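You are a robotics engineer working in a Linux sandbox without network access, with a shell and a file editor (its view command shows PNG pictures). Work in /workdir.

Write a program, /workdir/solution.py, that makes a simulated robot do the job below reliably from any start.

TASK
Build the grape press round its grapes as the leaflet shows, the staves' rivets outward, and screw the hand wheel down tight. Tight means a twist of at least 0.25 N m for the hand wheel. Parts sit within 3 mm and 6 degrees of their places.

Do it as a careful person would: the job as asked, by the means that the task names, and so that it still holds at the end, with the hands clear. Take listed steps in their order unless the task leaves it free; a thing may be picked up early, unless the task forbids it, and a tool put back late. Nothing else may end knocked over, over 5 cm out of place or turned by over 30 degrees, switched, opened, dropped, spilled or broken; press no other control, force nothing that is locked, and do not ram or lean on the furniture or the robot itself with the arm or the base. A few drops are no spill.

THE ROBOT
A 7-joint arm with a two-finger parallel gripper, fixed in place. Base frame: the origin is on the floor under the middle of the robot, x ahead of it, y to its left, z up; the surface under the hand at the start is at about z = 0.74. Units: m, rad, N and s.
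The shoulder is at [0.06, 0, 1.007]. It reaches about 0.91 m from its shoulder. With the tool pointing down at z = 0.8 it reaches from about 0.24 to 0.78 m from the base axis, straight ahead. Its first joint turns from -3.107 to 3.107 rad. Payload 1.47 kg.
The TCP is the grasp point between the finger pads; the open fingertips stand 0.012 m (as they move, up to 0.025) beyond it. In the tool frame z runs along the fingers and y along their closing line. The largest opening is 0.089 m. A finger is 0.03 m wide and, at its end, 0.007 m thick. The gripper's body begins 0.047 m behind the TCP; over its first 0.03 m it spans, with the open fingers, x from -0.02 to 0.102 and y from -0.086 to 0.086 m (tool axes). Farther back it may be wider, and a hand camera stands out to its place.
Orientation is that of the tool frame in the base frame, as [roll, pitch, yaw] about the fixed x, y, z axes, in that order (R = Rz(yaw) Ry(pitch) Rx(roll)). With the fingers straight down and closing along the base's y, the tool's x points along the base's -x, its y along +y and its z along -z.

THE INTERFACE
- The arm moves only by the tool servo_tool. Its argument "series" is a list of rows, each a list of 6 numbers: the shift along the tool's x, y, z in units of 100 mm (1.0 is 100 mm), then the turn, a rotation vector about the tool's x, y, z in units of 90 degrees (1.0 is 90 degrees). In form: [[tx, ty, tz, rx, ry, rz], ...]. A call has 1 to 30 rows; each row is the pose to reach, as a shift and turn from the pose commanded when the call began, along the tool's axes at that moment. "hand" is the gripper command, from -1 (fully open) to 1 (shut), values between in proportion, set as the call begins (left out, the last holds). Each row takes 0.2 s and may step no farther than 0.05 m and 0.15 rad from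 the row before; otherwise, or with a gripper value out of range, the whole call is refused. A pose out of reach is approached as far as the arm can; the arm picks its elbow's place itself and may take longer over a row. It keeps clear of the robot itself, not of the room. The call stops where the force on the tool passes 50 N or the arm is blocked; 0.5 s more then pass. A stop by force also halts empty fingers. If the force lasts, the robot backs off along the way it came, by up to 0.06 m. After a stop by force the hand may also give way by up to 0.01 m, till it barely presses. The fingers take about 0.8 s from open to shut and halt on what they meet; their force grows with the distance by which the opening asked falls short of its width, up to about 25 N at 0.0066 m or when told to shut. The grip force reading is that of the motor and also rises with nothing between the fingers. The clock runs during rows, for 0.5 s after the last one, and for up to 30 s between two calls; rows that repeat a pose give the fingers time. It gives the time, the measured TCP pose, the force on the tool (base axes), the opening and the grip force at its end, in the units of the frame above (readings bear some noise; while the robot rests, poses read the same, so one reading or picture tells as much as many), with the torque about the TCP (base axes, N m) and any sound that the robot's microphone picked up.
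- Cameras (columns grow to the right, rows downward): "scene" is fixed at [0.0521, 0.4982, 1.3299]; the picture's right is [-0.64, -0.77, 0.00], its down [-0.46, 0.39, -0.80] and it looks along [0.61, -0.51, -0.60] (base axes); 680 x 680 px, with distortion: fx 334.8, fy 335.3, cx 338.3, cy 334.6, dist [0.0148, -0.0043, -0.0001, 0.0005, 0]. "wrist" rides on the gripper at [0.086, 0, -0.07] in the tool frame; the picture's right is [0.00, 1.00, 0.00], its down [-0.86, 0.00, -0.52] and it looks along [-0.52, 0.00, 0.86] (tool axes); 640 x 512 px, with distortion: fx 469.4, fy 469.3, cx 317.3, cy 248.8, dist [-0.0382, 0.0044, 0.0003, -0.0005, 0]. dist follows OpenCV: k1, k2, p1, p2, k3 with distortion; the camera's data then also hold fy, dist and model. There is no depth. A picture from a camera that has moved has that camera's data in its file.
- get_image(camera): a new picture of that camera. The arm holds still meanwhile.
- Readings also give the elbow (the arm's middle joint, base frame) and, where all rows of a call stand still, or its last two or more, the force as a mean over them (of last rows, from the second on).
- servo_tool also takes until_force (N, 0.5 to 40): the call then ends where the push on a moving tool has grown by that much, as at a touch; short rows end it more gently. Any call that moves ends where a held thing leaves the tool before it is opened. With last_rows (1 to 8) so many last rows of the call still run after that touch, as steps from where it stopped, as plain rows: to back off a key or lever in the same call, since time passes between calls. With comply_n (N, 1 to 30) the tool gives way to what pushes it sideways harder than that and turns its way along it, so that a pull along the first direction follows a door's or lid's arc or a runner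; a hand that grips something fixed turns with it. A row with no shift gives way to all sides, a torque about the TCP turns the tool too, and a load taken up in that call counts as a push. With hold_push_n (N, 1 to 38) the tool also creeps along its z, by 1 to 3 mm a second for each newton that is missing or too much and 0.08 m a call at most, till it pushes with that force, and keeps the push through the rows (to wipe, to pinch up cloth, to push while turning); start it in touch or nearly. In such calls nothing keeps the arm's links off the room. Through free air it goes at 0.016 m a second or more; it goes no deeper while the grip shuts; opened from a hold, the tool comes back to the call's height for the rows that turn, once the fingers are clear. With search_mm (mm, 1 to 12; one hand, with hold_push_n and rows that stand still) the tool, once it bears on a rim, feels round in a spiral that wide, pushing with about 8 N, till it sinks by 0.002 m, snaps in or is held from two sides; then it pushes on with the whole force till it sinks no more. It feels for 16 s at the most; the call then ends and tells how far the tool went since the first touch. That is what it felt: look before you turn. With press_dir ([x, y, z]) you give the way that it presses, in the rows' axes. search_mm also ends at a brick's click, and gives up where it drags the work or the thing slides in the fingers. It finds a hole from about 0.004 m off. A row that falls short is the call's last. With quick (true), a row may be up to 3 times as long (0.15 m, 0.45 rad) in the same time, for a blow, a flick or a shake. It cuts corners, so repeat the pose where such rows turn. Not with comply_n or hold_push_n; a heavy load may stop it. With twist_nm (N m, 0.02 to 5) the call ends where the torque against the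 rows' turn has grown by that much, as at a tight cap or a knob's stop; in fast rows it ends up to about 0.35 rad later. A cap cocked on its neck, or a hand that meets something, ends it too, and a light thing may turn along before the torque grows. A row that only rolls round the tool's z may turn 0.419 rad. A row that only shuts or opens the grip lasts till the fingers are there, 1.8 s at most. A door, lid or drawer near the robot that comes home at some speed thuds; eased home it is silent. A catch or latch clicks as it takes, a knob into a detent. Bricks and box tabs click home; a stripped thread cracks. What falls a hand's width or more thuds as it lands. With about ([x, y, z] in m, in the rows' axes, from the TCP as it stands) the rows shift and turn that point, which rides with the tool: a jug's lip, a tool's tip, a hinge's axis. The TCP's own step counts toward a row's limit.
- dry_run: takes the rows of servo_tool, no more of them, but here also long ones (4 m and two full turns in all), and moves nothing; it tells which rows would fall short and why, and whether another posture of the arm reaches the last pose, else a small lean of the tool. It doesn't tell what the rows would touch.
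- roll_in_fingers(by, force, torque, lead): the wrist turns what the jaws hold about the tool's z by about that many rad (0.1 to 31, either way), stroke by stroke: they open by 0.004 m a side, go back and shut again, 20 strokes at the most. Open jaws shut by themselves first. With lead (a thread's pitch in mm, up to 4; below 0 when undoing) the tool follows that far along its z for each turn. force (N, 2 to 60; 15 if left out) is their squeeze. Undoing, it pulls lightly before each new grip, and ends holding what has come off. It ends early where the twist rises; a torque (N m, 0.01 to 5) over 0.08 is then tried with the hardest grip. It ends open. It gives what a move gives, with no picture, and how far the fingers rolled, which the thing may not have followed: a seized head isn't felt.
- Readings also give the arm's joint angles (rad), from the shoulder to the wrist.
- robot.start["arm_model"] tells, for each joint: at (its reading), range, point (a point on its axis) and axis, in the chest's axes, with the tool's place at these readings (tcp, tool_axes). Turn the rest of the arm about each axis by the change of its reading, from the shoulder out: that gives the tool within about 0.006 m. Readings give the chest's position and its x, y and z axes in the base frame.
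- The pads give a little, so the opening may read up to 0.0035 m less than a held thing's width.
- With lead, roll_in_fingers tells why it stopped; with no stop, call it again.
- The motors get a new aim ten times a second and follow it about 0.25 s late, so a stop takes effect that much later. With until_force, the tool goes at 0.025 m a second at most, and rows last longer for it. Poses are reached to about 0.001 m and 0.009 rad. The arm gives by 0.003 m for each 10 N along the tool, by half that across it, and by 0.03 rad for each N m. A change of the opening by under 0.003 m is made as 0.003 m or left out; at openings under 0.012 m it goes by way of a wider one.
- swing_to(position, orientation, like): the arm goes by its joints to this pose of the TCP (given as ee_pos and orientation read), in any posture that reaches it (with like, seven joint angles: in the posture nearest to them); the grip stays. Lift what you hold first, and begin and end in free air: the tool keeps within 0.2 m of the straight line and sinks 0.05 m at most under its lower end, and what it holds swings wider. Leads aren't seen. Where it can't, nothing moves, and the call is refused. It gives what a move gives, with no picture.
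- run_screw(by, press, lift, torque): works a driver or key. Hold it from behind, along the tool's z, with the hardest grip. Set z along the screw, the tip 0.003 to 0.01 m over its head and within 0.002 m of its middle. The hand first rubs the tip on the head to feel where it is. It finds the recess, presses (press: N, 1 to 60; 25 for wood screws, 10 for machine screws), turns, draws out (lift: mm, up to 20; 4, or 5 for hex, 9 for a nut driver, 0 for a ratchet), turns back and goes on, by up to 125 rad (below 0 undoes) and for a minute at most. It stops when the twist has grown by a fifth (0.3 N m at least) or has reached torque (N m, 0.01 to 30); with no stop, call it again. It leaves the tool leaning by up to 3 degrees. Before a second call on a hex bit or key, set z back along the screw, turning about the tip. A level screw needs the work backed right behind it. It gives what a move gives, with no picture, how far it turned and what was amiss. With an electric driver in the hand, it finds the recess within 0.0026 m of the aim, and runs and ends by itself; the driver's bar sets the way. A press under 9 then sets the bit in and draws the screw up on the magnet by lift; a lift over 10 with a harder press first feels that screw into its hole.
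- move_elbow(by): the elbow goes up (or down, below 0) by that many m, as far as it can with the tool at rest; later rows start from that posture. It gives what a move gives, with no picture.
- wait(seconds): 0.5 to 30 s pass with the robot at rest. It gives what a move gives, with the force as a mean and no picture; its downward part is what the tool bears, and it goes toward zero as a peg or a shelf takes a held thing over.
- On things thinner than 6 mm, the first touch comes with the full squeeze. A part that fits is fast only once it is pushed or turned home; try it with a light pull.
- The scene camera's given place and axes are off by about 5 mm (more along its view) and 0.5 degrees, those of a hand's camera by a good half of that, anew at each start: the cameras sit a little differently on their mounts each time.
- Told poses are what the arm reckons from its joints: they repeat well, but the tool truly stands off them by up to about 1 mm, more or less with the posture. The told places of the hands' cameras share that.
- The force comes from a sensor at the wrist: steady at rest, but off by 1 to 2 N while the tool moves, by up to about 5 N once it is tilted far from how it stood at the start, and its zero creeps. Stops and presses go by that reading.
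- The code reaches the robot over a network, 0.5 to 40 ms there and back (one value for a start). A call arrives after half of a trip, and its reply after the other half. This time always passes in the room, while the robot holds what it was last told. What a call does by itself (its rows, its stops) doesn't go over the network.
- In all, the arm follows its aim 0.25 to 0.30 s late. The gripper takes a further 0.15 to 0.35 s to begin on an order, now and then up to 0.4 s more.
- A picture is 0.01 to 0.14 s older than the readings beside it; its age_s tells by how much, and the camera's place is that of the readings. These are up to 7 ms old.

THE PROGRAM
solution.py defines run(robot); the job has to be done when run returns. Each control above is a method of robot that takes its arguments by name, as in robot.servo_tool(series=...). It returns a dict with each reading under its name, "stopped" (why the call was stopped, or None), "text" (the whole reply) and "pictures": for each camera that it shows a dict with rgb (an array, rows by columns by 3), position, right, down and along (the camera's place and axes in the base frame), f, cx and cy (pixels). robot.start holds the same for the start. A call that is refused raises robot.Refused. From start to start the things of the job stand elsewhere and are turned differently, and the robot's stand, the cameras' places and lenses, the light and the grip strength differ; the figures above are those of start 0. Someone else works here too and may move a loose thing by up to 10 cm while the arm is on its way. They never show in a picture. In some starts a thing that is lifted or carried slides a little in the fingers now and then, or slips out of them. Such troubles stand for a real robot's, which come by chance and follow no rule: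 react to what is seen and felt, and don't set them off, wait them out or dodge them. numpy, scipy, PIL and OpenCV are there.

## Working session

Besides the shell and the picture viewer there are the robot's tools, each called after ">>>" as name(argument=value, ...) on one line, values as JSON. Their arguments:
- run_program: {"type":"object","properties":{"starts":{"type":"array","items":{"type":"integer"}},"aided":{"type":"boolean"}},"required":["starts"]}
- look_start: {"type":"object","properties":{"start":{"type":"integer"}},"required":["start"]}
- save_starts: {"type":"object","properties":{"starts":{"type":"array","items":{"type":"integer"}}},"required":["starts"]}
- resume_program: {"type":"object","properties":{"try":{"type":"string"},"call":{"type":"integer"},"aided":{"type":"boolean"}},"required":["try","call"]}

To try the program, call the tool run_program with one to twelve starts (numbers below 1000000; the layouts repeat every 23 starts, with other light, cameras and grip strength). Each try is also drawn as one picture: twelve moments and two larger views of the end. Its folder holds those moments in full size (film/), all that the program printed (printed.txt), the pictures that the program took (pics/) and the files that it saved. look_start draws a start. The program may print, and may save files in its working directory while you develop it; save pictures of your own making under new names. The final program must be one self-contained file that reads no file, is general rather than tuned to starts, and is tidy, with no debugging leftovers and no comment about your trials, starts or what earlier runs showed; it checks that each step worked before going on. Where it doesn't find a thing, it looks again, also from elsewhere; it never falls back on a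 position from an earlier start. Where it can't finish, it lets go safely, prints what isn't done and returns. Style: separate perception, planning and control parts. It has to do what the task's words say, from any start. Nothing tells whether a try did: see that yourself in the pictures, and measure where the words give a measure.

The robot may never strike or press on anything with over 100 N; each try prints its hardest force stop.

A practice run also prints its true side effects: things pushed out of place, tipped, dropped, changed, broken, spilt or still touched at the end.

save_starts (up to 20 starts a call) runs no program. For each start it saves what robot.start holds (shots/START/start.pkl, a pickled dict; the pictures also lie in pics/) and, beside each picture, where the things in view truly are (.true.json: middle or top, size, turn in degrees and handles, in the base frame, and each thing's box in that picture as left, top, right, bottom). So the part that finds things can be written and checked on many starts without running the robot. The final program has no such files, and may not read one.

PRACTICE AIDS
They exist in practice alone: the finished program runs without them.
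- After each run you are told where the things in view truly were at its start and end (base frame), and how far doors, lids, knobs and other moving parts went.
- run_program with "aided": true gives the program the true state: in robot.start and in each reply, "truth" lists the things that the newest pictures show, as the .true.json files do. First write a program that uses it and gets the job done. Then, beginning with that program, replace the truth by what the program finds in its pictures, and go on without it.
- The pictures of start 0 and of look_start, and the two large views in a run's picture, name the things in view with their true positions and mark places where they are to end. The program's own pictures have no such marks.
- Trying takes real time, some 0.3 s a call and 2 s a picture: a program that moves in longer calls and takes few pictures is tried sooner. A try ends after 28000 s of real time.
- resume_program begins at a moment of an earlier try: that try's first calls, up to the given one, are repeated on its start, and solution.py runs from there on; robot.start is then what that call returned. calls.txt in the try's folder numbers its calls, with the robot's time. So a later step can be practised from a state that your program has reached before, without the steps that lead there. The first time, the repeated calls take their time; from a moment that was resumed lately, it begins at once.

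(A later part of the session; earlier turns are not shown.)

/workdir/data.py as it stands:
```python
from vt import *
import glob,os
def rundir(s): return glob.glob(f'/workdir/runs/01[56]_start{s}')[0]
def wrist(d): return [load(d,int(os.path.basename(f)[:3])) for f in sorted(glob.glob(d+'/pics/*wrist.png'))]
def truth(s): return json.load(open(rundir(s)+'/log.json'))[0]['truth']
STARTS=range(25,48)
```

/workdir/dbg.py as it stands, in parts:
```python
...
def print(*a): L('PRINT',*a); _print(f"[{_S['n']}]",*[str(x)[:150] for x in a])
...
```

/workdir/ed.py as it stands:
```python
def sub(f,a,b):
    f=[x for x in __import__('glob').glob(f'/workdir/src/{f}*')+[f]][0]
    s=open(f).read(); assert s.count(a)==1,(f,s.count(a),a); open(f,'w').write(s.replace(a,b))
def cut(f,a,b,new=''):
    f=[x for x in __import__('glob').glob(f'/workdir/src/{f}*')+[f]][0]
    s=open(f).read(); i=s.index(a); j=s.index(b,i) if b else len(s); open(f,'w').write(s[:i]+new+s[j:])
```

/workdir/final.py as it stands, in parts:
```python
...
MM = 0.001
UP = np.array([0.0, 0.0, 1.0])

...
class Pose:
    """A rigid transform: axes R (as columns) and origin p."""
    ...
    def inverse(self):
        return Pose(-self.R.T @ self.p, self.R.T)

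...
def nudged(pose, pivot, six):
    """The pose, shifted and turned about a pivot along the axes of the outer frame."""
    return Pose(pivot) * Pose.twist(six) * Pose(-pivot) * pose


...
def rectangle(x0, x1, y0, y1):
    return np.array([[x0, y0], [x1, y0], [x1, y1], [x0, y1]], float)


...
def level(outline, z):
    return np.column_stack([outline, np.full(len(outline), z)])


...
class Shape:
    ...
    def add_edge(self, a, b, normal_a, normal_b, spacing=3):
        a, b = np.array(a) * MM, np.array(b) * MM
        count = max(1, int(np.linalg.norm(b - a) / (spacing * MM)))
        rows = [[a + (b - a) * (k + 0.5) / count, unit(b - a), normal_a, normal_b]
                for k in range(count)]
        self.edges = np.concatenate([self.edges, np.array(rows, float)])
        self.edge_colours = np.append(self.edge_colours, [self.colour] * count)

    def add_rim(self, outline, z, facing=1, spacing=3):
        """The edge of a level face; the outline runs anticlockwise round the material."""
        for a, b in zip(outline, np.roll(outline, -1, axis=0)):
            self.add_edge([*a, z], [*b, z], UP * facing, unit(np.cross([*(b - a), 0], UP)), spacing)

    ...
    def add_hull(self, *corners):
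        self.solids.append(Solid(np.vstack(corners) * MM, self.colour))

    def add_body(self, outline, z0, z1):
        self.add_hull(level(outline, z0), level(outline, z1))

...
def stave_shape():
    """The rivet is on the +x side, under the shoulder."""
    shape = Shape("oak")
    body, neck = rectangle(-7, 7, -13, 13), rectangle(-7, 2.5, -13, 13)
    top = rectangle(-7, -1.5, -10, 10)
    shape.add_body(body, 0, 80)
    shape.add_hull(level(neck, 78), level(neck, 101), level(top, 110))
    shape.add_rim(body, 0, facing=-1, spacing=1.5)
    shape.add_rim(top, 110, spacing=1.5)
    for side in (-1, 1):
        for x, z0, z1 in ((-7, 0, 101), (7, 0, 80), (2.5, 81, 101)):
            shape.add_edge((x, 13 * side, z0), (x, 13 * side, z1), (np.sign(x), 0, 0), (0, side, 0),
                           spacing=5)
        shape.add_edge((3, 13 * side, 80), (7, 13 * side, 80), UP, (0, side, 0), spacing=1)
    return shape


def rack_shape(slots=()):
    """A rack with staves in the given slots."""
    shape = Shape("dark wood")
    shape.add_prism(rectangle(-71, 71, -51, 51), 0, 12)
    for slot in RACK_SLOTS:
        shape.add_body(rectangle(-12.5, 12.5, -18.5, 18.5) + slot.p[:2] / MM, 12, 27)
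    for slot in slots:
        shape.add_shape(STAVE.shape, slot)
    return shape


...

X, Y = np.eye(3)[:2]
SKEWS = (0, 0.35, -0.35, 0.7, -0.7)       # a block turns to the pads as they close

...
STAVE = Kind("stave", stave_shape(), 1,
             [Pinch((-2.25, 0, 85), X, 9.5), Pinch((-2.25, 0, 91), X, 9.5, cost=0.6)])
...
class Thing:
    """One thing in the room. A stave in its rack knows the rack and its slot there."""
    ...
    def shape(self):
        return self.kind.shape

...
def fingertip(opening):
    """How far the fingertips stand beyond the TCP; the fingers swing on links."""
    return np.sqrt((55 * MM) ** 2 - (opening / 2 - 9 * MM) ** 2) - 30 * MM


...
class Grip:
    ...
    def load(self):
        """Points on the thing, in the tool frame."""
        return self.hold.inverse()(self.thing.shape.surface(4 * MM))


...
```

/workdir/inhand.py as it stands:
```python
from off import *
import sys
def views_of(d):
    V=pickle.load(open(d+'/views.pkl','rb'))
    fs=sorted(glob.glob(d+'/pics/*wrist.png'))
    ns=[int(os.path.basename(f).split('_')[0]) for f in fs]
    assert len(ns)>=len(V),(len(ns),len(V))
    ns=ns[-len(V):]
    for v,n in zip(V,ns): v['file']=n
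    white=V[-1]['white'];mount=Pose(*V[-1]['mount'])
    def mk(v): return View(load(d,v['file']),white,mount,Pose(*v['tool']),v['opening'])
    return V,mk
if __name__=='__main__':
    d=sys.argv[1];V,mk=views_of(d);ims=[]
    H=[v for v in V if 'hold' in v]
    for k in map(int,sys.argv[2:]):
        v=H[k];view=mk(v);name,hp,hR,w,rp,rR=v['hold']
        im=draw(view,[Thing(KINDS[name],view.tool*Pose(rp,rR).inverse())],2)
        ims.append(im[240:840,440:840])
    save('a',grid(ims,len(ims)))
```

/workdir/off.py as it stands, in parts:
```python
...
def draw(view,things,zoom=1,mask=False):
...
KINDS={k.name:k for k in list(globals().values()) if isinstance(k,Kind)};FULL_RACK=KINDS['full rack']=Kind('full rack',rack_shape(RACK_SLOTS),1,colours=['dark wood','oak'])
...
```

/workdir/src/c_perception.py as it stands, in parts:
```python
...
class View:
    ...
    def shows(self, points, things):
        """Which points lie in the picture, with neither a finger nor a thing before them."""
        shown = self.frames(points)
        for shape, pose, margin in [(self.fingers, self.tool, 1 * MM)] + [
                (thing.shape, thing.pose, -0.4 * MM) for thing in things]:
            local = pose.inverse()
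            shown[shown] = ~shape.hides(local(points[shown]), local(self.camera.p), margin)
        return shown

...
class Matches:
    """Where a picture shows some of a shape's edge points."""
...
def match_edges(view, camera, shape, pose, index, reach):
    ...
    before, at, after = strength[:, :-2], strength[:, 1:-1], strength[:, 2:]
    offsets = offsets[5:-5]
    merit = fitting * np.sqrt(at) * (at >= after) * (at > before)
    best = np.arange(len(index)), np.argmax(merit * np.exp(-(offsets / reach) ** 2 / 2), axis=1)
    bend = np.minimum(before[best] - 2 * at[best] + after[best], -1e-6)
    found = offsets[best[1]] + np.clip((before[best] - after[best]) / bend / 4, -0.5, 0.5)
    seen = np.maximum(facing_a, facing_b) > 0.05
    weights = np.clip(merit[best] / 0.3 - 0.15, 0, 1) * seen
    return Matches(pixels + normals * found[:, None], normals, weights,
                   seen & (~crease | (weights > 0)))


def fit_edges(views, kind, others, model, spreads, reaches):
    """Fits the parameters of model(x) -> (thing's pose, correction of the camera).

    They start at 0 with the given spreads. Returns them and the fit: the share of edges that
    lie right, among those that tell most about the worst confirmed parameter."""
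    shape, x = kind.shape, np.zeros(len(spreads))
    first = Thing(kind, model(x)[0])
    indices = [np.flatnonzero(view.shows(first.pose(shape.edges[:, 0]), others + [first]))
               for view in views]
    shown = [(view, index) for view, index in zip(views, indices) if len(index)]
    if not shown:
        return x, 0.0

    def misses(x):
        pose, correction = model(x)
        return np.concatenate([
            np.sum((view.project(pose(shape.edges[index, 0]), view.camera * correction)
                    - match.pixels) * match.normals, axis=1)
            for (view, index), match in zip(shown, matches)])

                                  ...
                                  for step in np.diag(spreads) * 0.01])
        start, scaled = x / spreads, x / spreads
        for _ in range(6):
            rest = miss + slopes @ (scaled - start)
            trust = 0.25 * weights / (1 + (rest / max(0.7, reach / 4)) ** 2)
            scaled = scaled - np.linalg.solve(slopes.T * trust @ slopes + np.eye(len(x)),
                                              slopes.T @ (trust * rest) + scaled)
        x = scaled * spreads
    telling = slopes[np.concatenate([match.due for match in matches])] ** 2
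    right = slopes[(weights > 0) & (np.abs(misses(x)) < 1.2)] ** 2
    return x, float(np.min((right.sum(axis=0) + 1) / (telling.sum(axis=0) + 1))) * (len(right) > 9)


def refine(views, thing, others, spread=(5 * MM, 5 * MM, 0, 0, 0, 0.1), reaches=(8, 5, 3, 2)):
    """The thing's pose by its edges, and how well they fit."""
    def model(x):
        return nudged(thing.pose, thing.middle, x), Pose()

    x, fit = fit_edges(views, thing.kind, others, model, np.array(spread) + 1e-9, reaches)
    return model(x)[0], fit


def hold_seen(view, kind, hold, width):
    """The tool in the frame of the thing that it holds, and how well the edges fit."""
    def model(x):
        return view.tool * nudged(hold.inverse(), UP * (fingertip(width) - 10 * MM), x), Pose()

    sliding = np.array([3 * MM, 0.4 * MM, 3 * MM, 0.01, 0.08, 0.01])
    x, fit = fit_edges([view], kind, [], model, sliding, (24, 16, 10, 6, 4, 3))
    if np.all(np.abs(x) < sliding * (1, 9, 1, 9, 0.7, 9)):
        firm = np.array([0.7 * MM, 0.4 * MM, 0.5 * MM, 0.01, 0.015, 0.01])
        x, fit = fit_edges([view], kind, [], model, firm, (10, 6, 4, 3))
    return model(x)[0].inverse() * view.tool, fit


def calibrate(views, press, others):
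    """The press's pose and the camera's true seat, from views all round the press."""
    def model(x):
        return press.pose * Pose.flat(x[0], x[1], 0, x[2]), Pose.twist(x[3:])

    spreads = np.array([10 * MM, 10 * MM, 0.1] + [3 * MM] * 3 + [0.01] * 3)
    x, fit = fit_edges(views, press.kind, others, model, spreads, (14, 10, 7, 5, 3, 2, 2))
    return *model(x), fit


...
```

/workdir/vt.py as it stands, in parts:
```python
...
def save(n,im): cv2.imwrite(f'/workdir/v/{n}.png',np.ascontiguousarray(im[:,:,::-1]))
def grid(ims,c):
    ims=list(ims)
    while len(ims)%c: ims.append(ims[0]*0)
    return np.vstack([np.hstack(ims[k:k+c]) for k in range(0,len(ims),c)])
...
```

```bash
cd /workdir && cat t5.py && cat off.py && ls runs && cat vt.py | head -40
```

```text
from inhand import *
import collections
firm=np.array([0.7*MM,0.4*MM,0.5*MM,0.01,0.015,0.01])
def fitted(view,kind,hold,width,six,spreads,reaches):
    piv=UP*(fingertip(width)-10*MM);g=nudged(hold.inverse(),piv,np.array(six,float))
    def model(x): return view.tool*nudged(g,piv,x),Pose()
    x,fit=fit_edges([view],kind,[],model,spreads,reaches);return x,fit
R=collections.defaultdict(list)
for d in sorted(glob.glob('runs/019_*')):
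    V,mk=views_of(d)
    for v in V:
        if 'hold' not in v: continue
        name,hp,hR,w,rp,rR=v['hold'];view=mk(v)
        R[name].append([fitted(view,KINDS[name],Pose(hp,hR),w,six,firm,(8,5,3,2))[1] for six in ([0]*6,(0,0,.003,0,0,0),(0,0,-.006,0,0,0),(.004,0,0,0,0,0),(0,0,0,0,.06,0),(0,0,0,0,-.12,0))])
for k,a in R.items():
    a=np.array(a);print(k,len(a),'right',np.percentile(a[:,0],[0,10,50,100]).round(2),'wrong med',np.median(a[:,1:],0).round(2),'max',a[:,1:].max(0).round(2))
from data import *
import time,pickle
for f in ('a_geometry','b_parts','c_perception','d_kinematics'): exec(compile(open(f'/workdir/src/{f}.py').read(),f,'exec'))
def mkview(p,white,mount=Pose(),opening=0.0887):
    told=Pose(p['position'],turn(turn_vector(np.column_stack([p['right'],p['down'],p['along']]))))
    return View(p,white,mount,told*Pose(CAMERA_MOUNT.p,turn(turn_vector(CAMERA_MOUNT.R))).inverse(),opening)
def draw(view,things,zoom=1,mask=False):
    im=np.ascontiguousarray(np.clip(view.rgb*150,0,255).astype(np.uint8))
    if zoom!=1: im=cv2.resize(im,None,fx=zoom,fy=zoom,interpolation=cv2.INTER_CUBIC)
    for t in things:
        if len(t.shape.edges):
            P=t.pose(t.shape.edges[:,0]);P=P[view.shows(P,things)]
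        else: P=t.pose(t.shape.corners)
        for u in (view.project(P)+.5)*zoom-.5: cv2.circle(im,tuple(np.clip(u,-9,9999).round().astype(int).tolist()),1 if zoom>1 or not len(t.shape.edges) else 0,(0,255,0),-1)
    return im
def fmt(p): return f'({p.p[0]*1000:.1f},{p.p[1]*1000:.1f},{(p.p[2]-TABLE)*1000:.1f},{np.degrees(p.yaw):.1f})'
KINDS={k.name:k for k in list(globals().values()) if isinstance(k,Kind)};FULL_RACK=KINDS['full rack']=Kind('full rack',rack_shape(RACK_SLOTS),1,colours=['dark wood','oak'])
def world(s):
    white,mp,mR,K=pickle.load(open(f'/workdir/v/world{s}.pkl','rb'))
    return white,Pose(mp,mR),[Thing(KINDS[n],Pose(p,R)) for n,p,R in K]
003_start0
004_start0
006_start0
007_start0
008_start0
009_start0
010_start0
013_start0
014_start23
014_start24
015_start25
015_start26
015_start27
015_start28
015_start29
015_start30
015_start31
015_start32
015_start33
015_start34
015_start35
015_start36
016_start37
016_start38
016_start39
016_start40
016_start41
016_start42
016_start43
016_start44
016_start45
016_start46
016_start47
017_start48
018_start49
018_start50
018_start51
019_start52
019_start53
019_start54
019_start56
019_start57
019_start58
019_start59
019_start60
import cv2,json,numpy as np
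np.set_printoptions(precision=4,suppress=True,linewidth=160)
def load(d,n,cam='wrist'):
    p=json.load(open(f'{d}/pics/{n:03d}_{cam}.json'))
    for k in ('position','right','down','along','dist'): p[k]=np.array(p[k])
    p['rgb']=cv2.imread(f'{d}/pics/{n:03d}_{cam}.png')[:,:,::-1].copy(); return p
def KK(p): return np.array([[p['f'],0,p['cx']],[0,p['fy'],p['cy']],[0,0,1]])
def proj(p,P):
    P=np.asarray(P,float);d=P-p['position']; z=d@p['along'];x=d@p['right']/z;y=d@p['down']/z
    r2=x*x+y*y;k=p['dist'];s=1+k[0]*r2+k[1]*r2*r2
    xd=x*s+2*k[2]*x*y+k[3]*(r2+2*x*x); yd=y*s+k[2]*(r2+2*y*y)+2*k[3]*x*y
    return np.stack([p['f']*xd+p['cx'],p['fy']*yd+p['cy']],-1)
def rays(p,uv):
    n=cv2.undistortPoints(np.asarray(uv,float).reshape(-1,1,2),KK(p),p['dist']).reshape(-1,2)
    r=n[:,:1]*p['right']+n[:,1:]*p['down']+p['along'];return r/np.linalg.norm(r,axis=1)[:,None]
def tri(obs):
    A=0;b=0
    for p,uv in obs:
        r=rays(p,[uv])[0];M=np.eye(3)-np.outer(r,r);A=A+M;b=b+M@p['position']
    return np.linalg.solve(A,b)
def ortho(p,o,ex,ey,w,h,res):
    U,V=np.meshgrid((np.arange(w)-w/2)*res,(np.arange(h)-h/2)*res)
    uv=proj(p,np.array(o)+U[...,None]*np.array(ex)+V[...,None]*np.array(ey)).astype(np.float32)
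    return cv2.remap(p['rgb'],uv[...,0],uv[...,1],cv2.INTER_CUBIC)
def save(n,im): cv2.imwrite(f'/workdir/v/{n}.png',np.ascontiguousarray(im[:,:,::-1]))
def grid(ims,c):
    ims=list(ims)
    while len(ims)%c: ims.append(ims[0]*0)
    return np.vstack([np.hstack(ims[k:k+c]) for k in range(0,len(ims),c)])
def gam(im,g=0.7): return (255*(im/255.)**g).astype(np.uint8)
```

```bash
cd /workdir && cat > /tmp/e.py <<'EOF'
from ed import *
sub('c','''    They start at 0 with the given spreads. Returns them and the fit: the share of edges that
    lie right, among those that tell most about the worst confirmed parameter."""''','''    They start at 0 with the given spreads. Returns them and the share of edges that fit."""''')
cut('c','    telling = slopes[','def refine','''    right = (weights > 0) & (np.abs(misses(x)) < 1.2)
    return x, float(right.sum() / (sum(match.due.sum() for match in matches) + 5))


''')
cut('c','def hold_seen','def calibrate','''def hold_seen(view, kind, hold, width):
    """The tool in the frame of the thing that it holds, and how well the edges fit.

    The thing may have slid down between the pads, or swung about their closing line."""
    pads = UP * (fingertip(width) - 10 * MM)
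    spreads = np.array([1.5 * MM, 0.4 * MM, 1.5 * MM, 0.01, 0.03, 0.015])

    def fitted(slide, swing):
        start = nudged(hold.inverse(), pads, np.array([0, 0, slide, 0, swing, 0]))
        x, fit = fit_edges([view], kind, [], lambda x: (view.tool * nudged(start, pads, x), Pose()),
                           spreads, (10, 6, 4, 3, 2))
        return nudged(start, pads, x).inverse(), fit

    firm = fitted(0.0, 0.0)
    slid = max((fitted(slide * MM, swing) for slide in (0, 4, 8, 12, 16, 20)
                for swing in np.linspace(-0.3, 0.3, 11)), key=lambda find: find[1])
    return slid if slid[1] > firm[1] + 0.12 else firm


''')
EOF
python3 /tmp/e.py
cat > t5.py <<'EOF'
from inhand import *
import collections
rng=np.random.default_rng(0)
R=collections.defaultdict(list)
for d in sorted(glob.glob('runs/019_*'))[int(sys.argv[1])::2]:
    V,mk=views_of(d);ns=0
    for v in V:
        if 'hold' not in v: continue
        name,hp,hR,w,rp,rR=v['hold']
        if name=='stave':
            ns+=1
            if ns%3: continue
        view=mk(v);K=KINDS[name];h=Pose(hp,hR);t=time.time()
        h0,f0=hold_seen(view,K,h,w);dt=time.time()-t
        pads=UP*(fingertip(w)-.01)
        six=np.array([rng.normal()*.0015,0,-rng.uniform(0,.012),0,rng.uniform(-.2,.2),0])
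        h1,f1=hold_seen(view,K,nudged(h0.inverse(),pads,six).inverse(),w)
        C=K.shape.corners
        e0=np.abs(h0.inverse()(C)-h.inverse()(C)).max(0)*1e3;e1=np.abs(h1.inverse()(C)-h0.inverse()(C)).max(0)*1e3
        print(d[-2:],v['n'],name,f'{f0:.2f}',e0.round(1),'| slid',(six[[0,2,4]]*[1e3,1e3,57]).round(0),f'{f1:.2f}',e1.round(1),f'{dt:.1f}s')
EOF
export OMP_NUM_THREADS=1; (timeout 500 python3 t5.py 0 > /tmp/a.txt & timeout 500 python3 t5.py 1 > /tmp/b.txt; wait); cat /tmp/a.txt /tmp/b.txt | sed 's/  */ /g' | sort -k3,3 -s
```

```text
52 346 cross block 0.87 [0.2 0.2 0.3] | slid [-2. -5. -8.] 0.89 [0.2 0. 0.7] 0.4s
57 319 cross block 0.85 [1. 0.1 0.7] | slid [ 2. -12. 10.] 0.85 [0.2 0. 0.2] 0.4s
53 313 cross block 0.84 [0.4 0.5 0.1] | slid [-1. -8. 3.] 0.89 [0.2 0. 0.6] 0.4s
56 320 cross block 0.81 [0.5 1.9 0.8] | slid [-1. -4. 4.] 0.79 [0.4 0.2 1.1] 0.4s
60 327 cross block 0.81 [1.1 0.2 0.8] | slid [-2. -7. -5.] 0.87 [0.3 0.1 0.8] 0.4s
52 300 dark block 0.86 [0.4 0.3 1. ] | slid [ 1. -5. 11.] 0.87 [0.1 0. 0.1] 0.3s
52 331 dark block 0.85 [0.7 1.2 0.2] | slid [-1. -8. 3.] 0.87 [0.1 0.1 0.1] 0.3s
57 287 dark block 0.77 [1.2 0.5 1.3] | slid [ 1. -1. 5.] 0.87 [1.2 0.2 2.3] 0.3s
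57 303 dark block 0.75 [1.5 0.6 1.7] | slid [ -1. -12. -11.] 0.80 [0.2 0. 0.3] 0.3s
53 282 dark block 0.80 [0.2 0.6 0.9] | slid [ 2. -8. 3.] 0.81 [1.2 0.1 0.9] 0.4s
53 298 dark block 0.84 [0.2 1.1 1.2] | slid [ 1. -5. 11.] 0.91 [0.8 0.2 0.7] 0.4s
56 289 dark block 0.71 [2.1 1.4 1.5] | slid [ 1. -3. -10.] 0.81 [0.9 0.3 2.4] 0.3s
56 304 dark block 0.78 [1.1 0.1 0.9] | slid [-1. -2. -9.] 0.80 [1.9 0.3 1.5] 0.3s
60 296 dark block 0.88 [0.5 1.1 1.6] | slid [-0. -3. -9.] 0.90 [0.2 0.1 0.3] 0.3s
60 311 dark block 0.73 [0.8 1.1 0.8] | slid [ 0. -7. 1.] 0.78 [0.1 0.2 0.2] 0.3s
52 262 half plate 0.96 [0.4 0.8 0.5] | slid [ -1. -10. 1.] 0.96 [0.2 0.1 0.3] 0.5s
52 278 half plate 0.89 [0.1 0.5 0.4] | slid [ 1. -5. -11.] 0.91 [0.2 0.1 0.4] 0.5s
52 284 half plate 0.83 [0.5 0.5 0.4] | slid [ 2. -8. 3.] 0.84 [0.3 0.3 1.2] 0.5s
54 259 half plate 0.83 [0.5 0.8 0.4] | slid [-2. -2. -1.] 0.86 [0.1 0.1 0.2] 0.5s
54 281 half plate 0.73 [1.3 0.4 0.3] | slid [ 1. -3. -10.] 0.75 [0.2 0.1 0.3] 0.6s
54 287 half plate 0.73 [0.5 0.2 0.4] | slid [-1. -2. -9.] 0.75 [0.1 0.1 0.3] 0.6s
54 293 half plate 0.73 [0.3 0.2 0.1] | slid [-1. -4. 4.] 0.74 [0.1 0.1 0.3] 0.6s
57 257 half plate 0.86 [0.4 0.2 0.7] | slid [ 3. -6. 7.] 0.84 [0.2 0. 0.2] 0.6s
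57 272 half plate 0.78 [0.4 0.4 0.2] | slid [-1. -9. 5.] 0.78 [0.4 0.1 0.7] 0.4s
59 267 half plate 0.86 [0.6 1.4 1.8] | slid [ 1. -5. 11.] 0.93 [0.6 0.6 1.7] 0.5s
59 296 half plate 0.83 [0.3 0.6 0.4] | slid [ 1. -3. -6.] 0.79 [0.6 0.2 1. ] 0.5s
53 251 half plate 0.83 [0.7 0.4 1.1] | slid [ -1. -10. 1.] 0.91 [1.4 0.4 2.5] 0.6s
53 266 half plate 0.83 [0.2 0.2 0.4] | slid [ 1. -5. -11.] 0.84 [0.1 0.1 0.3] 0.5s
56 257 half plate 0.86 [0.7 0.2 0.4] | slid [ -2. -11. -10.] 0.86 [0.2 0.1 0.5] 0.5s
56 273 half plate 0.75 [1.2 0.4 0.8] | slid [-2. -2. -1.] 0.76 [0. 0. 0.] 0.6s
58 265 half plate 0.82 [0.4 0.1 0.2] | slid [ 1. -1. 5.] 0.77 [1. 0.4 1.9] 0.6s
58 271 half plate 0.84 [3.9 1. 6. ] | slid [ -1. -12. -11.] 0.80 [0.7 0.4 0.8] 0.6s
58 277 half plate 0.75 [2.1 1.1 3.1] | slid [ 2. -12. 10.] 0.81 [1.7 0.4 2.6] 0.6s
58 302 half plate 0.76 [0.7 0.8 0.7] | slid [ 0. -12. 9.] 0.78 [0.2 0.2 0.3] 0.6s
58 308 half plate 0.76 [0.2 0.2 0.4] | slid [-1. -6. -6.] 0.80 [0.1 0. 0.2] 0.6s
58 314 half plate 0.78 [0.1 0.2 0.3] | slid [ 1. -11. -5.] 0.79 [0.1 0.1 0.2] 0.6s
60 264 half plate 0.79 [0.5 0.7 0.8] | slid [ 1. -5. 11.] 0.79 [0.3 0.1 0.8] 0.6s
60 280 half plate 0.85 [1. 0.6 1.2] | slid [ 1. -3. -6.] 0.85 [1. 0.2 1.1] 0.4s
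52 376 hand wheel 0.77 [0.5 0.4 0.3] | slid [ -1. -11. 10.] 0.78 [0.2 0. 0.3] 0.5s
57 361 hand wheel 0.72 [0.6 0.5 1. ] | slid [-1. -6. -6.] 0.72 [0.2 0.1 0.2] 0.4s
57 375 hand wheel 0.76 [0.4 0.2 1.2] | slid [ 1. -11. -5.] 0.79 [0.1 0. 0.2] 0.4s
53 343 hand wheel 0.67 [1.1 0.2 0.4] | slid [ 1. -6. -4.] 0.69 [0.1 0.1 0.1] 0.5s
56 350 hand wheel 0.70 [0.8 0.7 0.9] | slid [-3. -8. 10.] 0.73 [0.3 0.1 0.3] 0.4s
60 358 hand wheel 0.72 [0.4 0.4 0.6] | slid [ 2. -4. 1.] 0.62 [0.9 0.1 1.1] 0.4s
60 372 hand wheel 0.66 [1. 0.3 0.7] | slid [ -4. -10. -8.] 0.62 [1.3 0.1 1.4] 0.4s
52 247 hoop 0.54 [0.6 0.5 1.2] | slid [-3. -0. 5.] 0.64 [1.2 0.3 2.8] 0.5s
54 244 hoop 0.46 [1.4 1.3 1.4] | slid [ -2. -11. -10.] 0.57 [1.6 0.4 3.6] 0.5s
57 242 hoop 0.73 [1.1 0.4 3.9] | slid [-1. -6. 6.] 0.80 [0.4 0.3 0.8] 0.5s
59 249 hoop 0.56 [0.8 1.2 0.9] | slid [ -1. -10. -10.] 0.63 [0.5 0.6 1.1] 0.5s
53 236 hoop 0.61 [1.9 0.8 5.3] | slid [-3. -0. 5.] 0.73 [1.5 1.2 1.1] 0.4s
56 242 hoop 0.57 [0.9 0.4 5.1] | slid [ 3. -10. 7.] 0.60 [1.9 1.5 1.4] 0.4s
58 250 hoop 0.56 [1. 0.5 1.8] | slid [-1. -9. 5.] 0.62 [0.4 0.2 1.3] 0.5s
60 247 hoop 0.55 [0.9 0.7 0.9] | slid [ -1. -10. -10.] 0.65 [2.5 0.9 5. ] 0.4s
52 84 stave 0.74 [0.4 0.1 0.2] | slid [ 0. -3. -10.] 0.77 [1.8 0.1 4.6] 0.4s
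52 132 stave 0.81 [1. 0.4 0.2] | slid [ 0. -10. 9.] 0.81 [2.1 0.1 1.7] 0.4s
52 182 stave 0.85 [1.9 0.5 0.4] | slid [ 2. -9. 1.] 0.72 [3.5 0.2 8.7] 0.4s
52 231 stave 0.86 [1.8 0.8 0.4] | slid [ -2. -10. -11.] 0.80 [2.2 0.1 0.3] 0.3s
54 84 stave 0.62 [0.5 1.1 0.7] | slid [ 2. -7. -4.] 0.66 [1. 0.3 0.6] 0.4s
54 132 stave 0.79 [0.9 0.5 1. ] | slid [ 2. -4. -2.] 0.67 [3.3 0.2 2.6] 0.4s
54 181 stave 0.69 [2.1 0.7 1.1] | slid [-0. -3. 3.] 0.65 [1.9 0.2 3.4] 0.4s
54 228 stave 0.50 [2.7 0.3 0.8] | slid [ 3. -10. 7.] 0.55 [5.3 0.1 3.5] 0.4s
57 82 stave 0.61 [0.2 0.9 0.6] | slid [ 2. -11. -3.] 0.67 [3.6 0.1 3. ] 0.3s
57 131 stave 0.64 [0.3 0.4 0.4] | slid [-3. -8. 10.] 0.67 [4.9 0.2 9.4] 0.3s
57 178 stave 0.62 [0.5 0.2 0.3] | slid [ 2. -11. -0.] 0.65 [3.5 0.2 2.8] 0.3s
57 226 stave 0.64 [3.5 0.6 4.6] | slid [ 1. -7. 11.] 0.70 [3.1 0.3 7. ] 0.3s
59 84 stave 0.79 [0.9 1.1 0.4] | slid [-2. -5. 10.] 0.78 [2.3 0.1 1.9] 0.4s
59 132 stave 0.75 [1.2 0.1 0.3] | slid [-1. -9. 3.] 0.75 [1.3 0.1 3.2] 0.4s
59 183 stave 0.72 [0.5 0.9 0.8] | slid [ 1. -9. -11.] 0.75 [0.2 0.1 0. ] 0.4s
59 233 stave 0.68 [1. 0.8 0.8] | slid [-0. -6. 10.] 0.70 [2.3 0.1 2.4] 0.3s
53 78 stave 0.74 [0.5 0.5 0.6] | slid [ 0. -3. -10.] 0.76 [2.2 0.1 5.1] 0.3s
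53 125 stave 0.74 [0.9 0.2 0.5] | slid [ 0. -10. 9.] 0.73 [1.9 0. 2.7] 0.3s
53 173 stave 0.89 [1. 0.3 1.2] | slid [ 2. -9. 1.] 0.79 [3.6 0.2 8.6] 0.3s
53 220 stave 0.76 [2.3 0.8 0.8] | slid [ -2. -10. -11.] 0.77 [2.7 0.1 1.1] 0.3s
56 83 stave 0.70 [0.5 0.3 0.2] | slid [ -1. -11. 10.] 0.70 [2.9 0.1 2.1] 0.4s
56 130 stave 0.84 [0.6 0.6 0.5] | slid [ 2. -7. -4.] 0.89 [0.4 0.1 0.1] 0.3s
56 177 stave 0.58 [1.5 1. 0.4] | slid [ 2. -4. -2.] 0.56 [2.7 0.1 3.8] 0.3s
56 224 stave 0.57 [2.9 0.5 1.2] | slid [-0. -3. 3.] 0.76 [1.8 0.2 3.1] 0.4s
58 83 stave 0.52 [1.1 1.1 0.5] | slid [ 2. -11. -0.] 0.53 [ 4.3 0.3 11.2] 0.4s
58 130 stave 0.87 [0.3 0.6 0.1] | slid [ 1. -7. 11.] 0.87 [3.3 0.1 2.8] 0.3s
58 182 stave 0.90 [0.7 0.1 0.8] | slid [-1. -6. 6.] 0.88 [1.6 0.1 1.4] 0.3s
58 232 stave 0.80 [0.3 0.2 0.4] | slid [ 3. -6. 7.] 0.73 [3.5 0.1 2.2] 0.3s
60 85 stave 0.68 [0.4 0.1 0.1] | slid [-2. -5. 10.] 0.68 [1.2 0.1 1. ] 0.4s
60 132 stave 0.54 [1. 0.6 0.4] | slid [-1. -9. 3.] 0.72 [1.7 0.2 0.3] 0.4s
60 181 stave 0.74 [0.4 0.2 0.3] | slid [ 1. -9. -11.] 0.82 [2.2 0.1 5.1] 0.4s
60 231 stave 0.65 [1.2 0.1 0.4] | slid [-0. -6. 10.] 0.80 [1.7 0.3 1.3] 0.4s
52 361 washer 0.60 [0.7 0.2 0.5] | slid [ 1. -6. -4.] 0.60 [0.9 0.1 0.9] 0.4s
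57 346 washer 0.50 [0.9 0.1 0.5] | slid [ 0. -12. 9.] 0.60 [2.5 0. 2.1] 0.4s
53 328 washer 0.53 [0.2 0.5 0.2] | slid [-2. -5. -8.] 0.57 [2.9 0.1 2.9] 0.4s
56 335 washer 0.26 [0.7 0.1 0.7] | slid [ 2. -11. -3.] 0.35 [2.9 0. 6.7] 0.4s
60 342 washer 0.56 [0.7 0.1 0.4] | slid [ 1. -10. 3.] 0.56 [1.7 0. 1.8] 0.4s
```

```bash
cd /workdir && for d in runs/018_* runs/019_*; do echo -n "${d: -2}: "; grep height_over_goal $d/log.txt | awk '{printf "%s ", $4}'; echo; done; for d in runs/018_* runs/019_*; do echo -n "${d: -2}: "; grep -A12 "'hand': 1.0" $d/log.txt | grep -o ' w[0-9.]*' | uniq | tr -d '\n' | cut -c1-10; done | head -0
```

```text
49: 0.1 0.6 18.6 -2.6 19.4 -0.2 0.3 -0.2 -0.1 0.2 0.2 0.4 28.5 0.7 0.8 9.2 9.0 1.0 0.8 9.9 
50: -1.0 19.5 -0.2 20.0 20.9 1.5 1.1 2.0 1.3 1.1 -0.4 1.0 1.6 1.0 28.9 1.2 0.9 9.2 8.8 0.7 0.8 15.7 
51: 19.4 1.6 -0.1 0.1 -0.9 1.0 0.7 0.8 -0.4 0.8 -0.6 -0.0 28.7 -0.2 0.2 8.7 8.3 0.0 0.4 12.4 
52: 0.1 0.1 0.0 0.1 -0.2 18.0 0.2 18.6 -0.0 -0.5 -0.1 -0.3 19.0 0.2 0.0 0.4 0.4 39.3 0.3 -0.2 0.2 0.6 0.1 13.2 
53: 0.3 0.1 0.1 -0.1 0.1 19.2 -0.2 0.1 0.0 0.0 0.0 0.0 0.0 -0.1 0.1 0.3 0.0 0.1 0.5 0.5 9.9 
54: 18.8 -0.2 0.1 19.6 0.2 0.0 -0.3 19.4 0.1 -0.2 0.1 0.3 -0.3 0.2 0.0 0.3 37.7 37.6 37.6 
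56: -0.2 0.1 -0.1 0.0 -0.0 0.1 -0.3 -0.2 0.5 0.0 -0.1 20.1 -0.5 -0.2 -0.2 0.3 0.3 -0.3 -0.1 0.5 11.0 
57: 0.1 18.8 -0.0 18.1 0.5 -0.2 0.1 0.1 -0.1 0.1 0.2 0.2 0.3 -0.1 -0.1 -0.1 0.6 0.1 0.2 0.2 0.6 11.9 
58: -0.1 0.1 0.1 0.1 0.3 18.7 0.3 18.8 0.3 18.9 -0.3 18.3 0.6 0.1 -0.2 18.5 0.0 0.4 39.4 37.6 39.4 37.3 37.5 37.2 
59: 18.8 -0.0 0.1 18.6 -0.5 0.0 0.1 18.4 -0.3 0.1 18.4 0.2 18.0 0.1 0.1 0.0 0.2 -0.6 0.2 
60: 18.6 -0.1 18.8 -0.4 -0.0 0.1 0.0 -0.1 0.1 18.8 8.7 0.2 -0.2 19.2 -0.8 -0.1 0.0 -0.4 -0.0 -0.5 0.4 0.2 0.4 9.9 
```

```bash
cd /workdir && cat > /tmp/e.py <<'EOF'
from ed import *
cut('c','    spreads = np.array([1.5 * MM, 0.4','def calibrate','''
    def fitted(slide, swing, slack):
        start = nudged(hold.inverse(), pads, np.array([0, 0, slide, 0, swing, 0]))
        spreads = np.array([0.6 * MM, 0.4 * MM, 0.5 * MM * slack, 0.01, 0.012 * slack, 0.012])
        x, fit = fit_edges([view], kind, [], lambda x: (view.tool * nudged(start, pads, x), Pose()),
                           spreads, (10, 6, 4, 3, 2))
        return nudged(start, pads, x).inverse(), fit

    firm = fitted(0.0, 0.0, 1)
    slid = max((fitted(slide * MM, swing, 3) for slide in range(0, 21, 3)
                for swing in np.linspace(-0.3, 0.3, 13)), key=lambda find: find[1])
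    return slid if slid[1] > firm[1] + 0.15 else firm


''')
EOF
python3 /tmp/e.py
cat > t5.py <<'EOF'
from inhand import *
import collections
rng=np.random.default_rng(0)
R=collections.defaultdict(list)
for d in sorted(glob.glob('runs/019_*'))[int(sys.argv[1])::2]:
    V,mk=views_of(d);ns=0
    for v in V:
        if 'hold' not in v: continue
        name,hp,hR,w,rp,rR=v['hold']
        view=mk(v);K=KINDS[name];h=Pose(hp,hR);t=time.time()
        h0,f0=hold_seen(view,K,h,w);dt=time.time()-t
        pads=UP*(fingertip(w)-.01)
        six=np.array([rng.normal()*.0004,0,-rng.uniform(0,.012),0,rng.uniform(-.1,.1),0])
        h1,f1=hold_seen(view,K,nudged(h0.inverse(),pads,six).inverse(),w)
        C=K.shape.corners
        e0=np.abs(h0.inverse()(C)-h.inverse()(C)).max(0)*1e3;e1=np.abs(h1.inverse()(C)-h0.inverse()(C)).max(0)*1e3
        R[name].append(np.r_[f0,e0,f1,e1])
pickle.dump(dict(R),open(f'/tmp/t5_{sys.argv[1]}.pkl','wb'))
EOF
cat > t5s.py <<'EOF'
import pickle,numpy as np
np.set_printoptions(precision=2,suppress=True,linewidth=150)
A,B=[pickle.load(open(f'/tmp/t5_{k}.pkl','rb')) for k in (0,1)]
for k in A:
    a=np.array(A[k]+B[k]);print(k,len(a),'\n  min',a.min(0),'\n  med',np.median(a,0),'\n  p90',np.percentile(a,90,axis=0),'\n  max',a.max(0))
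EOF
export OMP_NUM_THREADS=1; (timeout 500 python3 t5.py 0 & timeout 500 python3 t5.py 1; wait); python3 t5s.py
```

```text
stave 96 
  min [0.43 0.06 0.03 0.03 0.43 0.06 0.01 0.08] 
  med [0.69 0.72 0.48 0.18 0.74 1.22 0.12 1.74] 
  p90 [0.83 1.71 1.13 0.37 0.85 2.89 0.27 6.89] 
  max [ 0.9   5.39  1.59 10.2   0.9  10.97  0.93 12.6 ]
hoop 8 
  min [0.46 0.49 0.32 0.81 0.47 0.26 0.22 0.32] 
  med [0.57 0.83 0.6  1.55 0.65 0.58 0.43 1.31] 
  p90 [0.7  1.53 1.19 5.23 0.8  1.5  0.75 5.1 ] 
  max [ 0.72  2.05  1.22  6.29  0.8   2.17  0.97 10.38]
half plate 23 
  min [0.71 0.11 0.09 0.09 0.74 0.03 0.04 0.04] 
  med [0.82 0.42 0.46 0.36 0.84 0.24 0.1  0.35] 
  p90 [0.89 1.31 0.84 1.53 0.9  0.58 0.3  1.08] 
  max [0.96 3.64 1.37 5.81 0.96 0.86 0.46 1.74]
dark block 10 
  min [0.57 0.18 0.14 0.09 0.78 0.37 0.02 0.43] 
  med [0.8  0.4  0.83 0.46 0.85 0.62 0.17 1.09] 
  p90 [0.84 1.29 1.22 1.79 0.9  1.75 0.27 1.72] 
  max [0.84 1.4  1.37 3.58 0.9  2.   0.3  2.88]
cross block 5 
  min [0.74 0.19 0.07 0.12 0.83 0.12 0.02 0.17] 
  med [0.84 0.36 0.24 0.25 0.87 0.29 0.03 0.58] 
  p90 [0.87 0.87 1.36 0.52 0.88 0.51 0.09 0.85] 
  max [0.88 1.03 1.94 0.59 0.88 0.56 0.12 0.91]
washer 5 
  min [0.25 0.05 0.06 0.06 0.36 0.19 0.01 0.29] 
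  med [0.46 0.22 0.08 0.1  0.57 0.68 0.08 0.91] 
  p90 [0.47 0.4  0.36 0.28 0.6  1.72 0.14 3.98] 
  max [0.47 0.48 0.5  0.31 0.6  2.17 0.15 5.84]
hand wheel 7 
  min [0.6  0.14 0.18 0.27 0.68 0.2  0.03 0.25] 
  med [0.68 0.43 0.35 0.47 0.72 0.35 0.08 0.45] 
  p90 [0.75 0.67 0.55 0.72 0.78 0.56 0.17 0.57] 
  max [0.76 0.82 0.63 0.89 0.79 0.64 0.17 0.64]
```

```bash
cd /workdir && cat > /tmp/v.py <<'EOF'
from inhand import *
ims=[]
for d,k in (('runs/019_start52',3),('runs/019_start57',11),('runs/019_start58',2),('runs/019_start54',11)):
    V,mk=views_of(d);v=[v for v in V if 'hold' in v][k];view=mk(v);name,hp,hR,w,rp,rR=v['hold']
    h,f=hold_seen(view,STAVE,Pose(hp,hR),w);print(f)
    a=draw(view,[],3);b=draw(view,[Thing(STAVE,view.tool*h.inverse())],3)
    ims+=[a[420:1300,850:1070],b[420:1300,850:1070]]
save('a',grid(ims,8))
EOF
cp /tmp/v.py v1.py; python3 v1.py
```

```text
0.5901639344262295
0.6716417910447762
0.5409836065573771
0.4603174603174603
```

View /workdir/v/a.png

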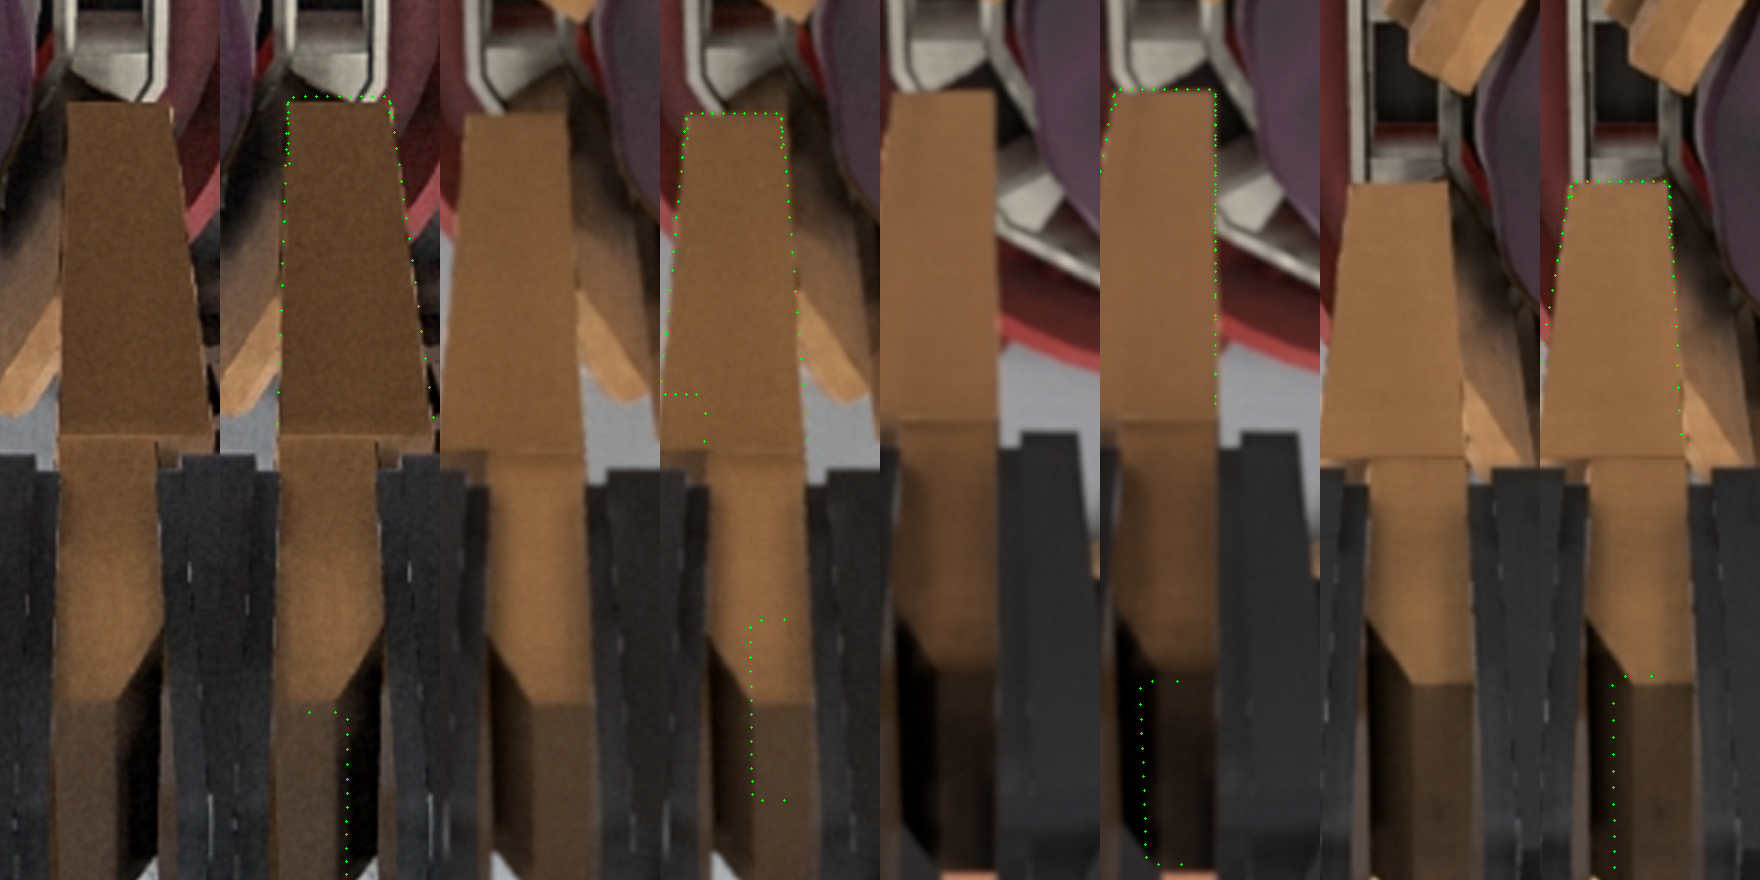

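```bash
cd /workdir && cat > /tmp/e.py <<'EOF'
from ed import *
cut('b','    body, neck = rectangle(-7, 7','def rack_shape','''    body, neck = rectangle(-7, 7, -13, 13), rectangle(-7, 2.5, -11.5, 11.5)
    top = rectangle(-7, -1.5, -11, 11)
    shape.add_body(body, 0, 80)
    shape.add_hull(level(neck, 78), level(neck, 101), level(top, 110))
    shape.add_rim(body, 0, facing=-1, spacing=1.5)
    shape.add_rim(top, 110, spacing=1.5)
    for side in (-1, 1):
        flank = np.array([0, side, 0])
        for x, y, z0, z1 in ((-7, 13, 0, 80), (7, 13, 0, 80), (-7, 11.5, 81, 110), (2.5, 11.5, 81, 101)):
            shape.add_edge((x, y * side, z0), (x, y * side, z1), X * np.sign(x), flank, spacing=5)
        shape.add_edge((2.5, 11.5 * side, 101), (-1.5, 11 * side, 110), (0.91, 0, 0.41), flank, spacing=0.5)
        shape.add_edge((-7, 13 * side, 80), (7, 13 * side, 80), UP, flank, spacing=1)
    return shape


''')
sub('b','X, Y = np.eye(3)[:2]\n','')
sub('a','UP = np.array([0.0, 0.0, 1.0])','X, Y, UP = np.eye(3)')
sub('c','''seen & (~crease | (weights > 0)))''','''seen & (~crease | sharp[:, 0]))''')
sub('c','''    return Matches(pixels + normals * found[:, None], normals, weights,
                   seen''','''    return Matches(pixels + normals * found[:, None], normals, weights, seen''')
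sub('c','''[(self.fingers, self.tool, 1 * MM)]''','''[(self.fingers, self.tool, 0.3 * MM)]''')
EOF
python3 /tmp/e.py; export OMP_NUM_THREADS=1; python3 v1.py; (timeout 500 python3 t5.py 0 & timeout 500 python3 t5.py 1; wait); python3 t5s.py
```

```text
0.5979381443298969
0.5360824742268041
0.3711340206185567
0.4166666666666667
stave 96 
  min [0.31 0.08 0.05 0.03 0.32 0.08 0.02 0.06] 
  med [0.58 0.79 0.48 0.21 0.63 0.86 0.16 1.01] 
  p90 [0.66 1.65 1.13 0.67 0.72 3.83 0.34 7.3 ] 
  max [ 0.71  9.97  1.61 22.08  0.8   7.64  0.75 13.89]
hoop 8 
  min [0.31 0.41 0.24 0.73 0.48 0.26 0.14 1.09] 
  med [0.48 0.84 0.79 1.3  0.54 0.69 0.41 1.79] 
  p90 [0.5  1.39 1.2  1.75 0.63 1.   0.63 3.75] 
  max [0.52 1.53 1.26 1.95 0.65 1.2  0.67 4.98]
half plate 23 
  min [0.62 0.11 0.09 0.07 0.69 0.06 0.04 0.07] 
  med [0.75 0.37 0.41 0.41 0.78 0.27 0.15 0.45] 
  p90 [0.83 1.31 0.85 1.18 0.84 0.56 0.32 1.05] 
  max [0.94 3.63 1.37 5.85 0.94 1.41 0.48 1.74]
dark block 10 
  min [0.49 0.18 0.15 0.08 0.73 0.08 0.03 0.09] 
  med [0.68 0.4  0.83 0.46 0.77 0.71 0.2  1.09] 
  p90 [0.79 1.04 1.21 1.71 0.82 1.77 0.27 1.72] 
  max [0.82 1.31 1.37 2.63 0.84 1.98 0.34 2.59]
cross block 5 
  min [0.74 0.2  0.07 0.1  0.68 0.19 0.03 0.43] 
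  med [0.78 0.37 0.24 0.27 0.83 0.28 0.04 0.68] 
  p90 [0.81 0.87 1.35 0.53 0.85 0.73 0.12 1.13] 
  max [0.81 1.03 1.92 0.59 0.87 0.91 0.16 1.29]
washer 5 
  min [0.22 0.05 0.06 0.05 0.33 0.56 0.01 0.64] 
  med [0.41 0.21 0.09 0.1  0.52 0.69 0.06 0.85] 
  p90 [0.45 0.39 0.37 0.29 0.57 2.04 0.15 4.64] 
  max [0.46 0.45 0.49 0.31 0.59 2.73 0.2  6.95]
hand wheel 7 
  min [0.52 0.14 0.17 0.26 0.6  0.2  0.03 0.25] 
  med [0.57 0.46 0.34 0.48 0.63 0.48 0.08 0.53] 
  p90 [0.68 0.68 0.55 0.73 0.71 0.67 0.15 0.73] 
  max [0.69 0.82 0.64 0.87 0.73 0.73 0.15 0.85]
```

View /workdir/v/a.png

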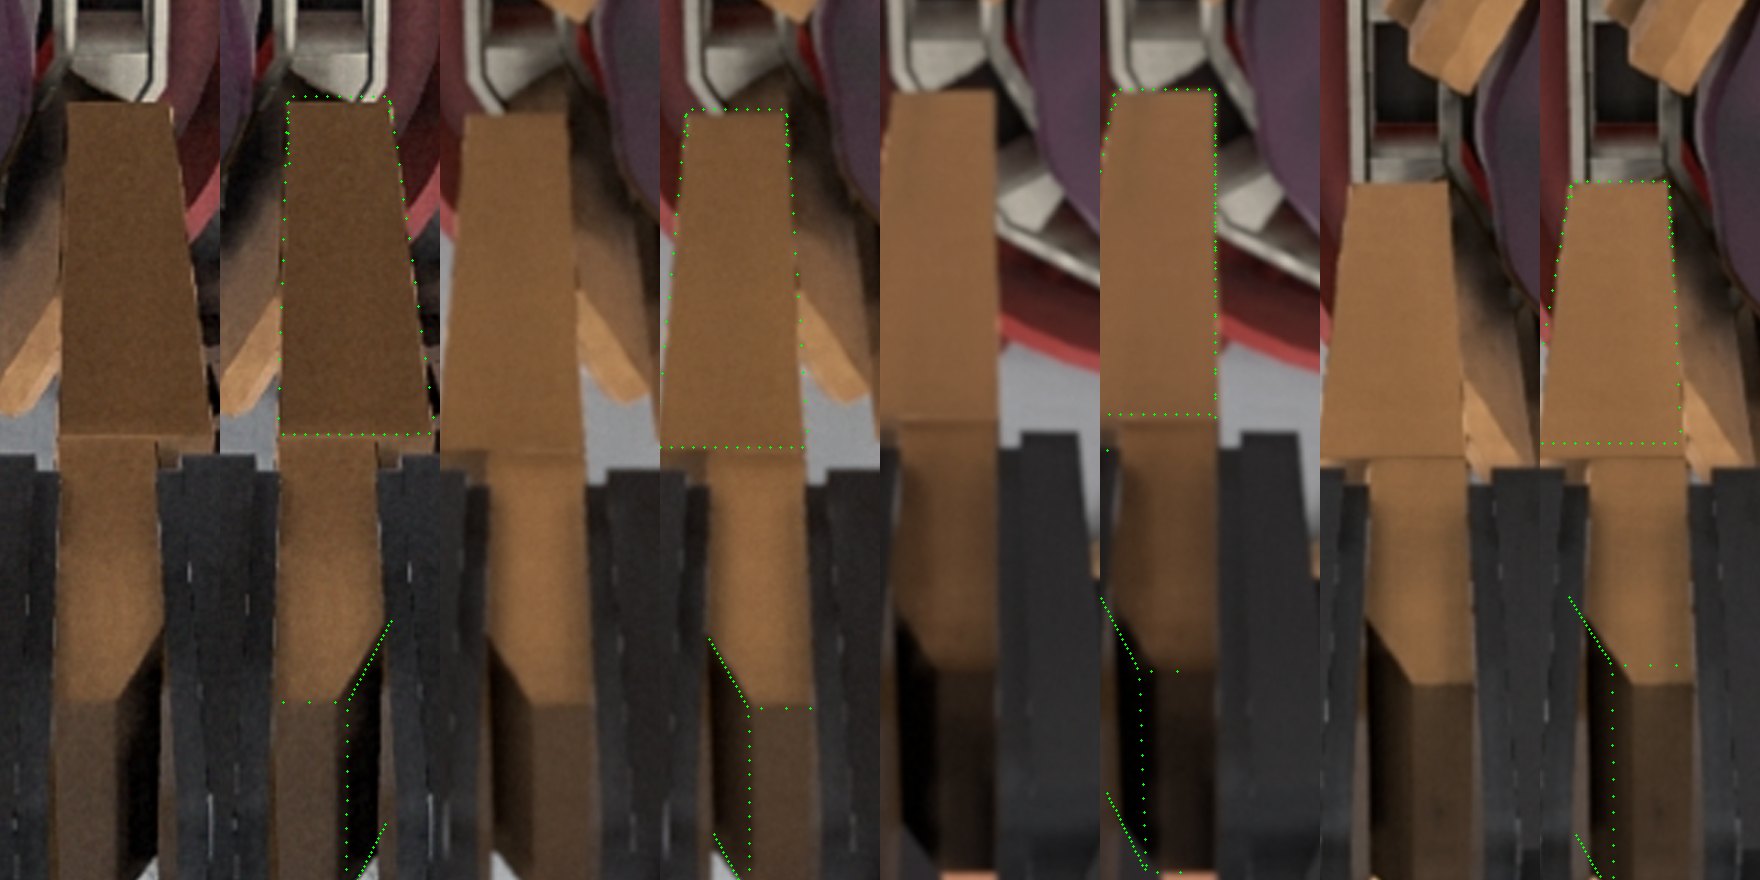

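```bash
cd /workdir && cat > /tmp/e.py <<'EOF'
from ed import *
sub('b','(0.91, 0, 0.41), flank, spacing=0.5)','(0.91, -2 * side, 0.41), flank, spacing=0.4)')
sub('b','''        shape.add_edge((-7, 13 * side, 80), (7, 13 * side, 80), UP, flank, spacing=1)\n''','')
sub('b','''    shape.add_rim(top, 110, spacing=1.5)''','''    shape.add_rim(top, 110, spacing=3)''')
EOF
python3 /tmp/e.py; export OMP_NUM_THREADS=1; python3 v1.py; (timeout 500 python3 t5.py 0 & timeout 500 python3 t5.py 1; wait); python3 t5s.py | head -5
```

```text
0.5816326530612245
0.6701030927835051
0.44329896907216493
0.45263157894736844
stave 96 
  min [0.37 0.14 0.04 0.06 0.49 0.05 0.02 0.1 ] 
  med [0.65 0.79 0.51 0.26 0.71 0.93 0.22 0.98] 
  p90 [0.74 1.79 1.1  1.16 0.78 1.85 0.5  2.15] 
  max [0.78 3.31 1.59 2.69 0.83 4.27 0.83 3.69]
```

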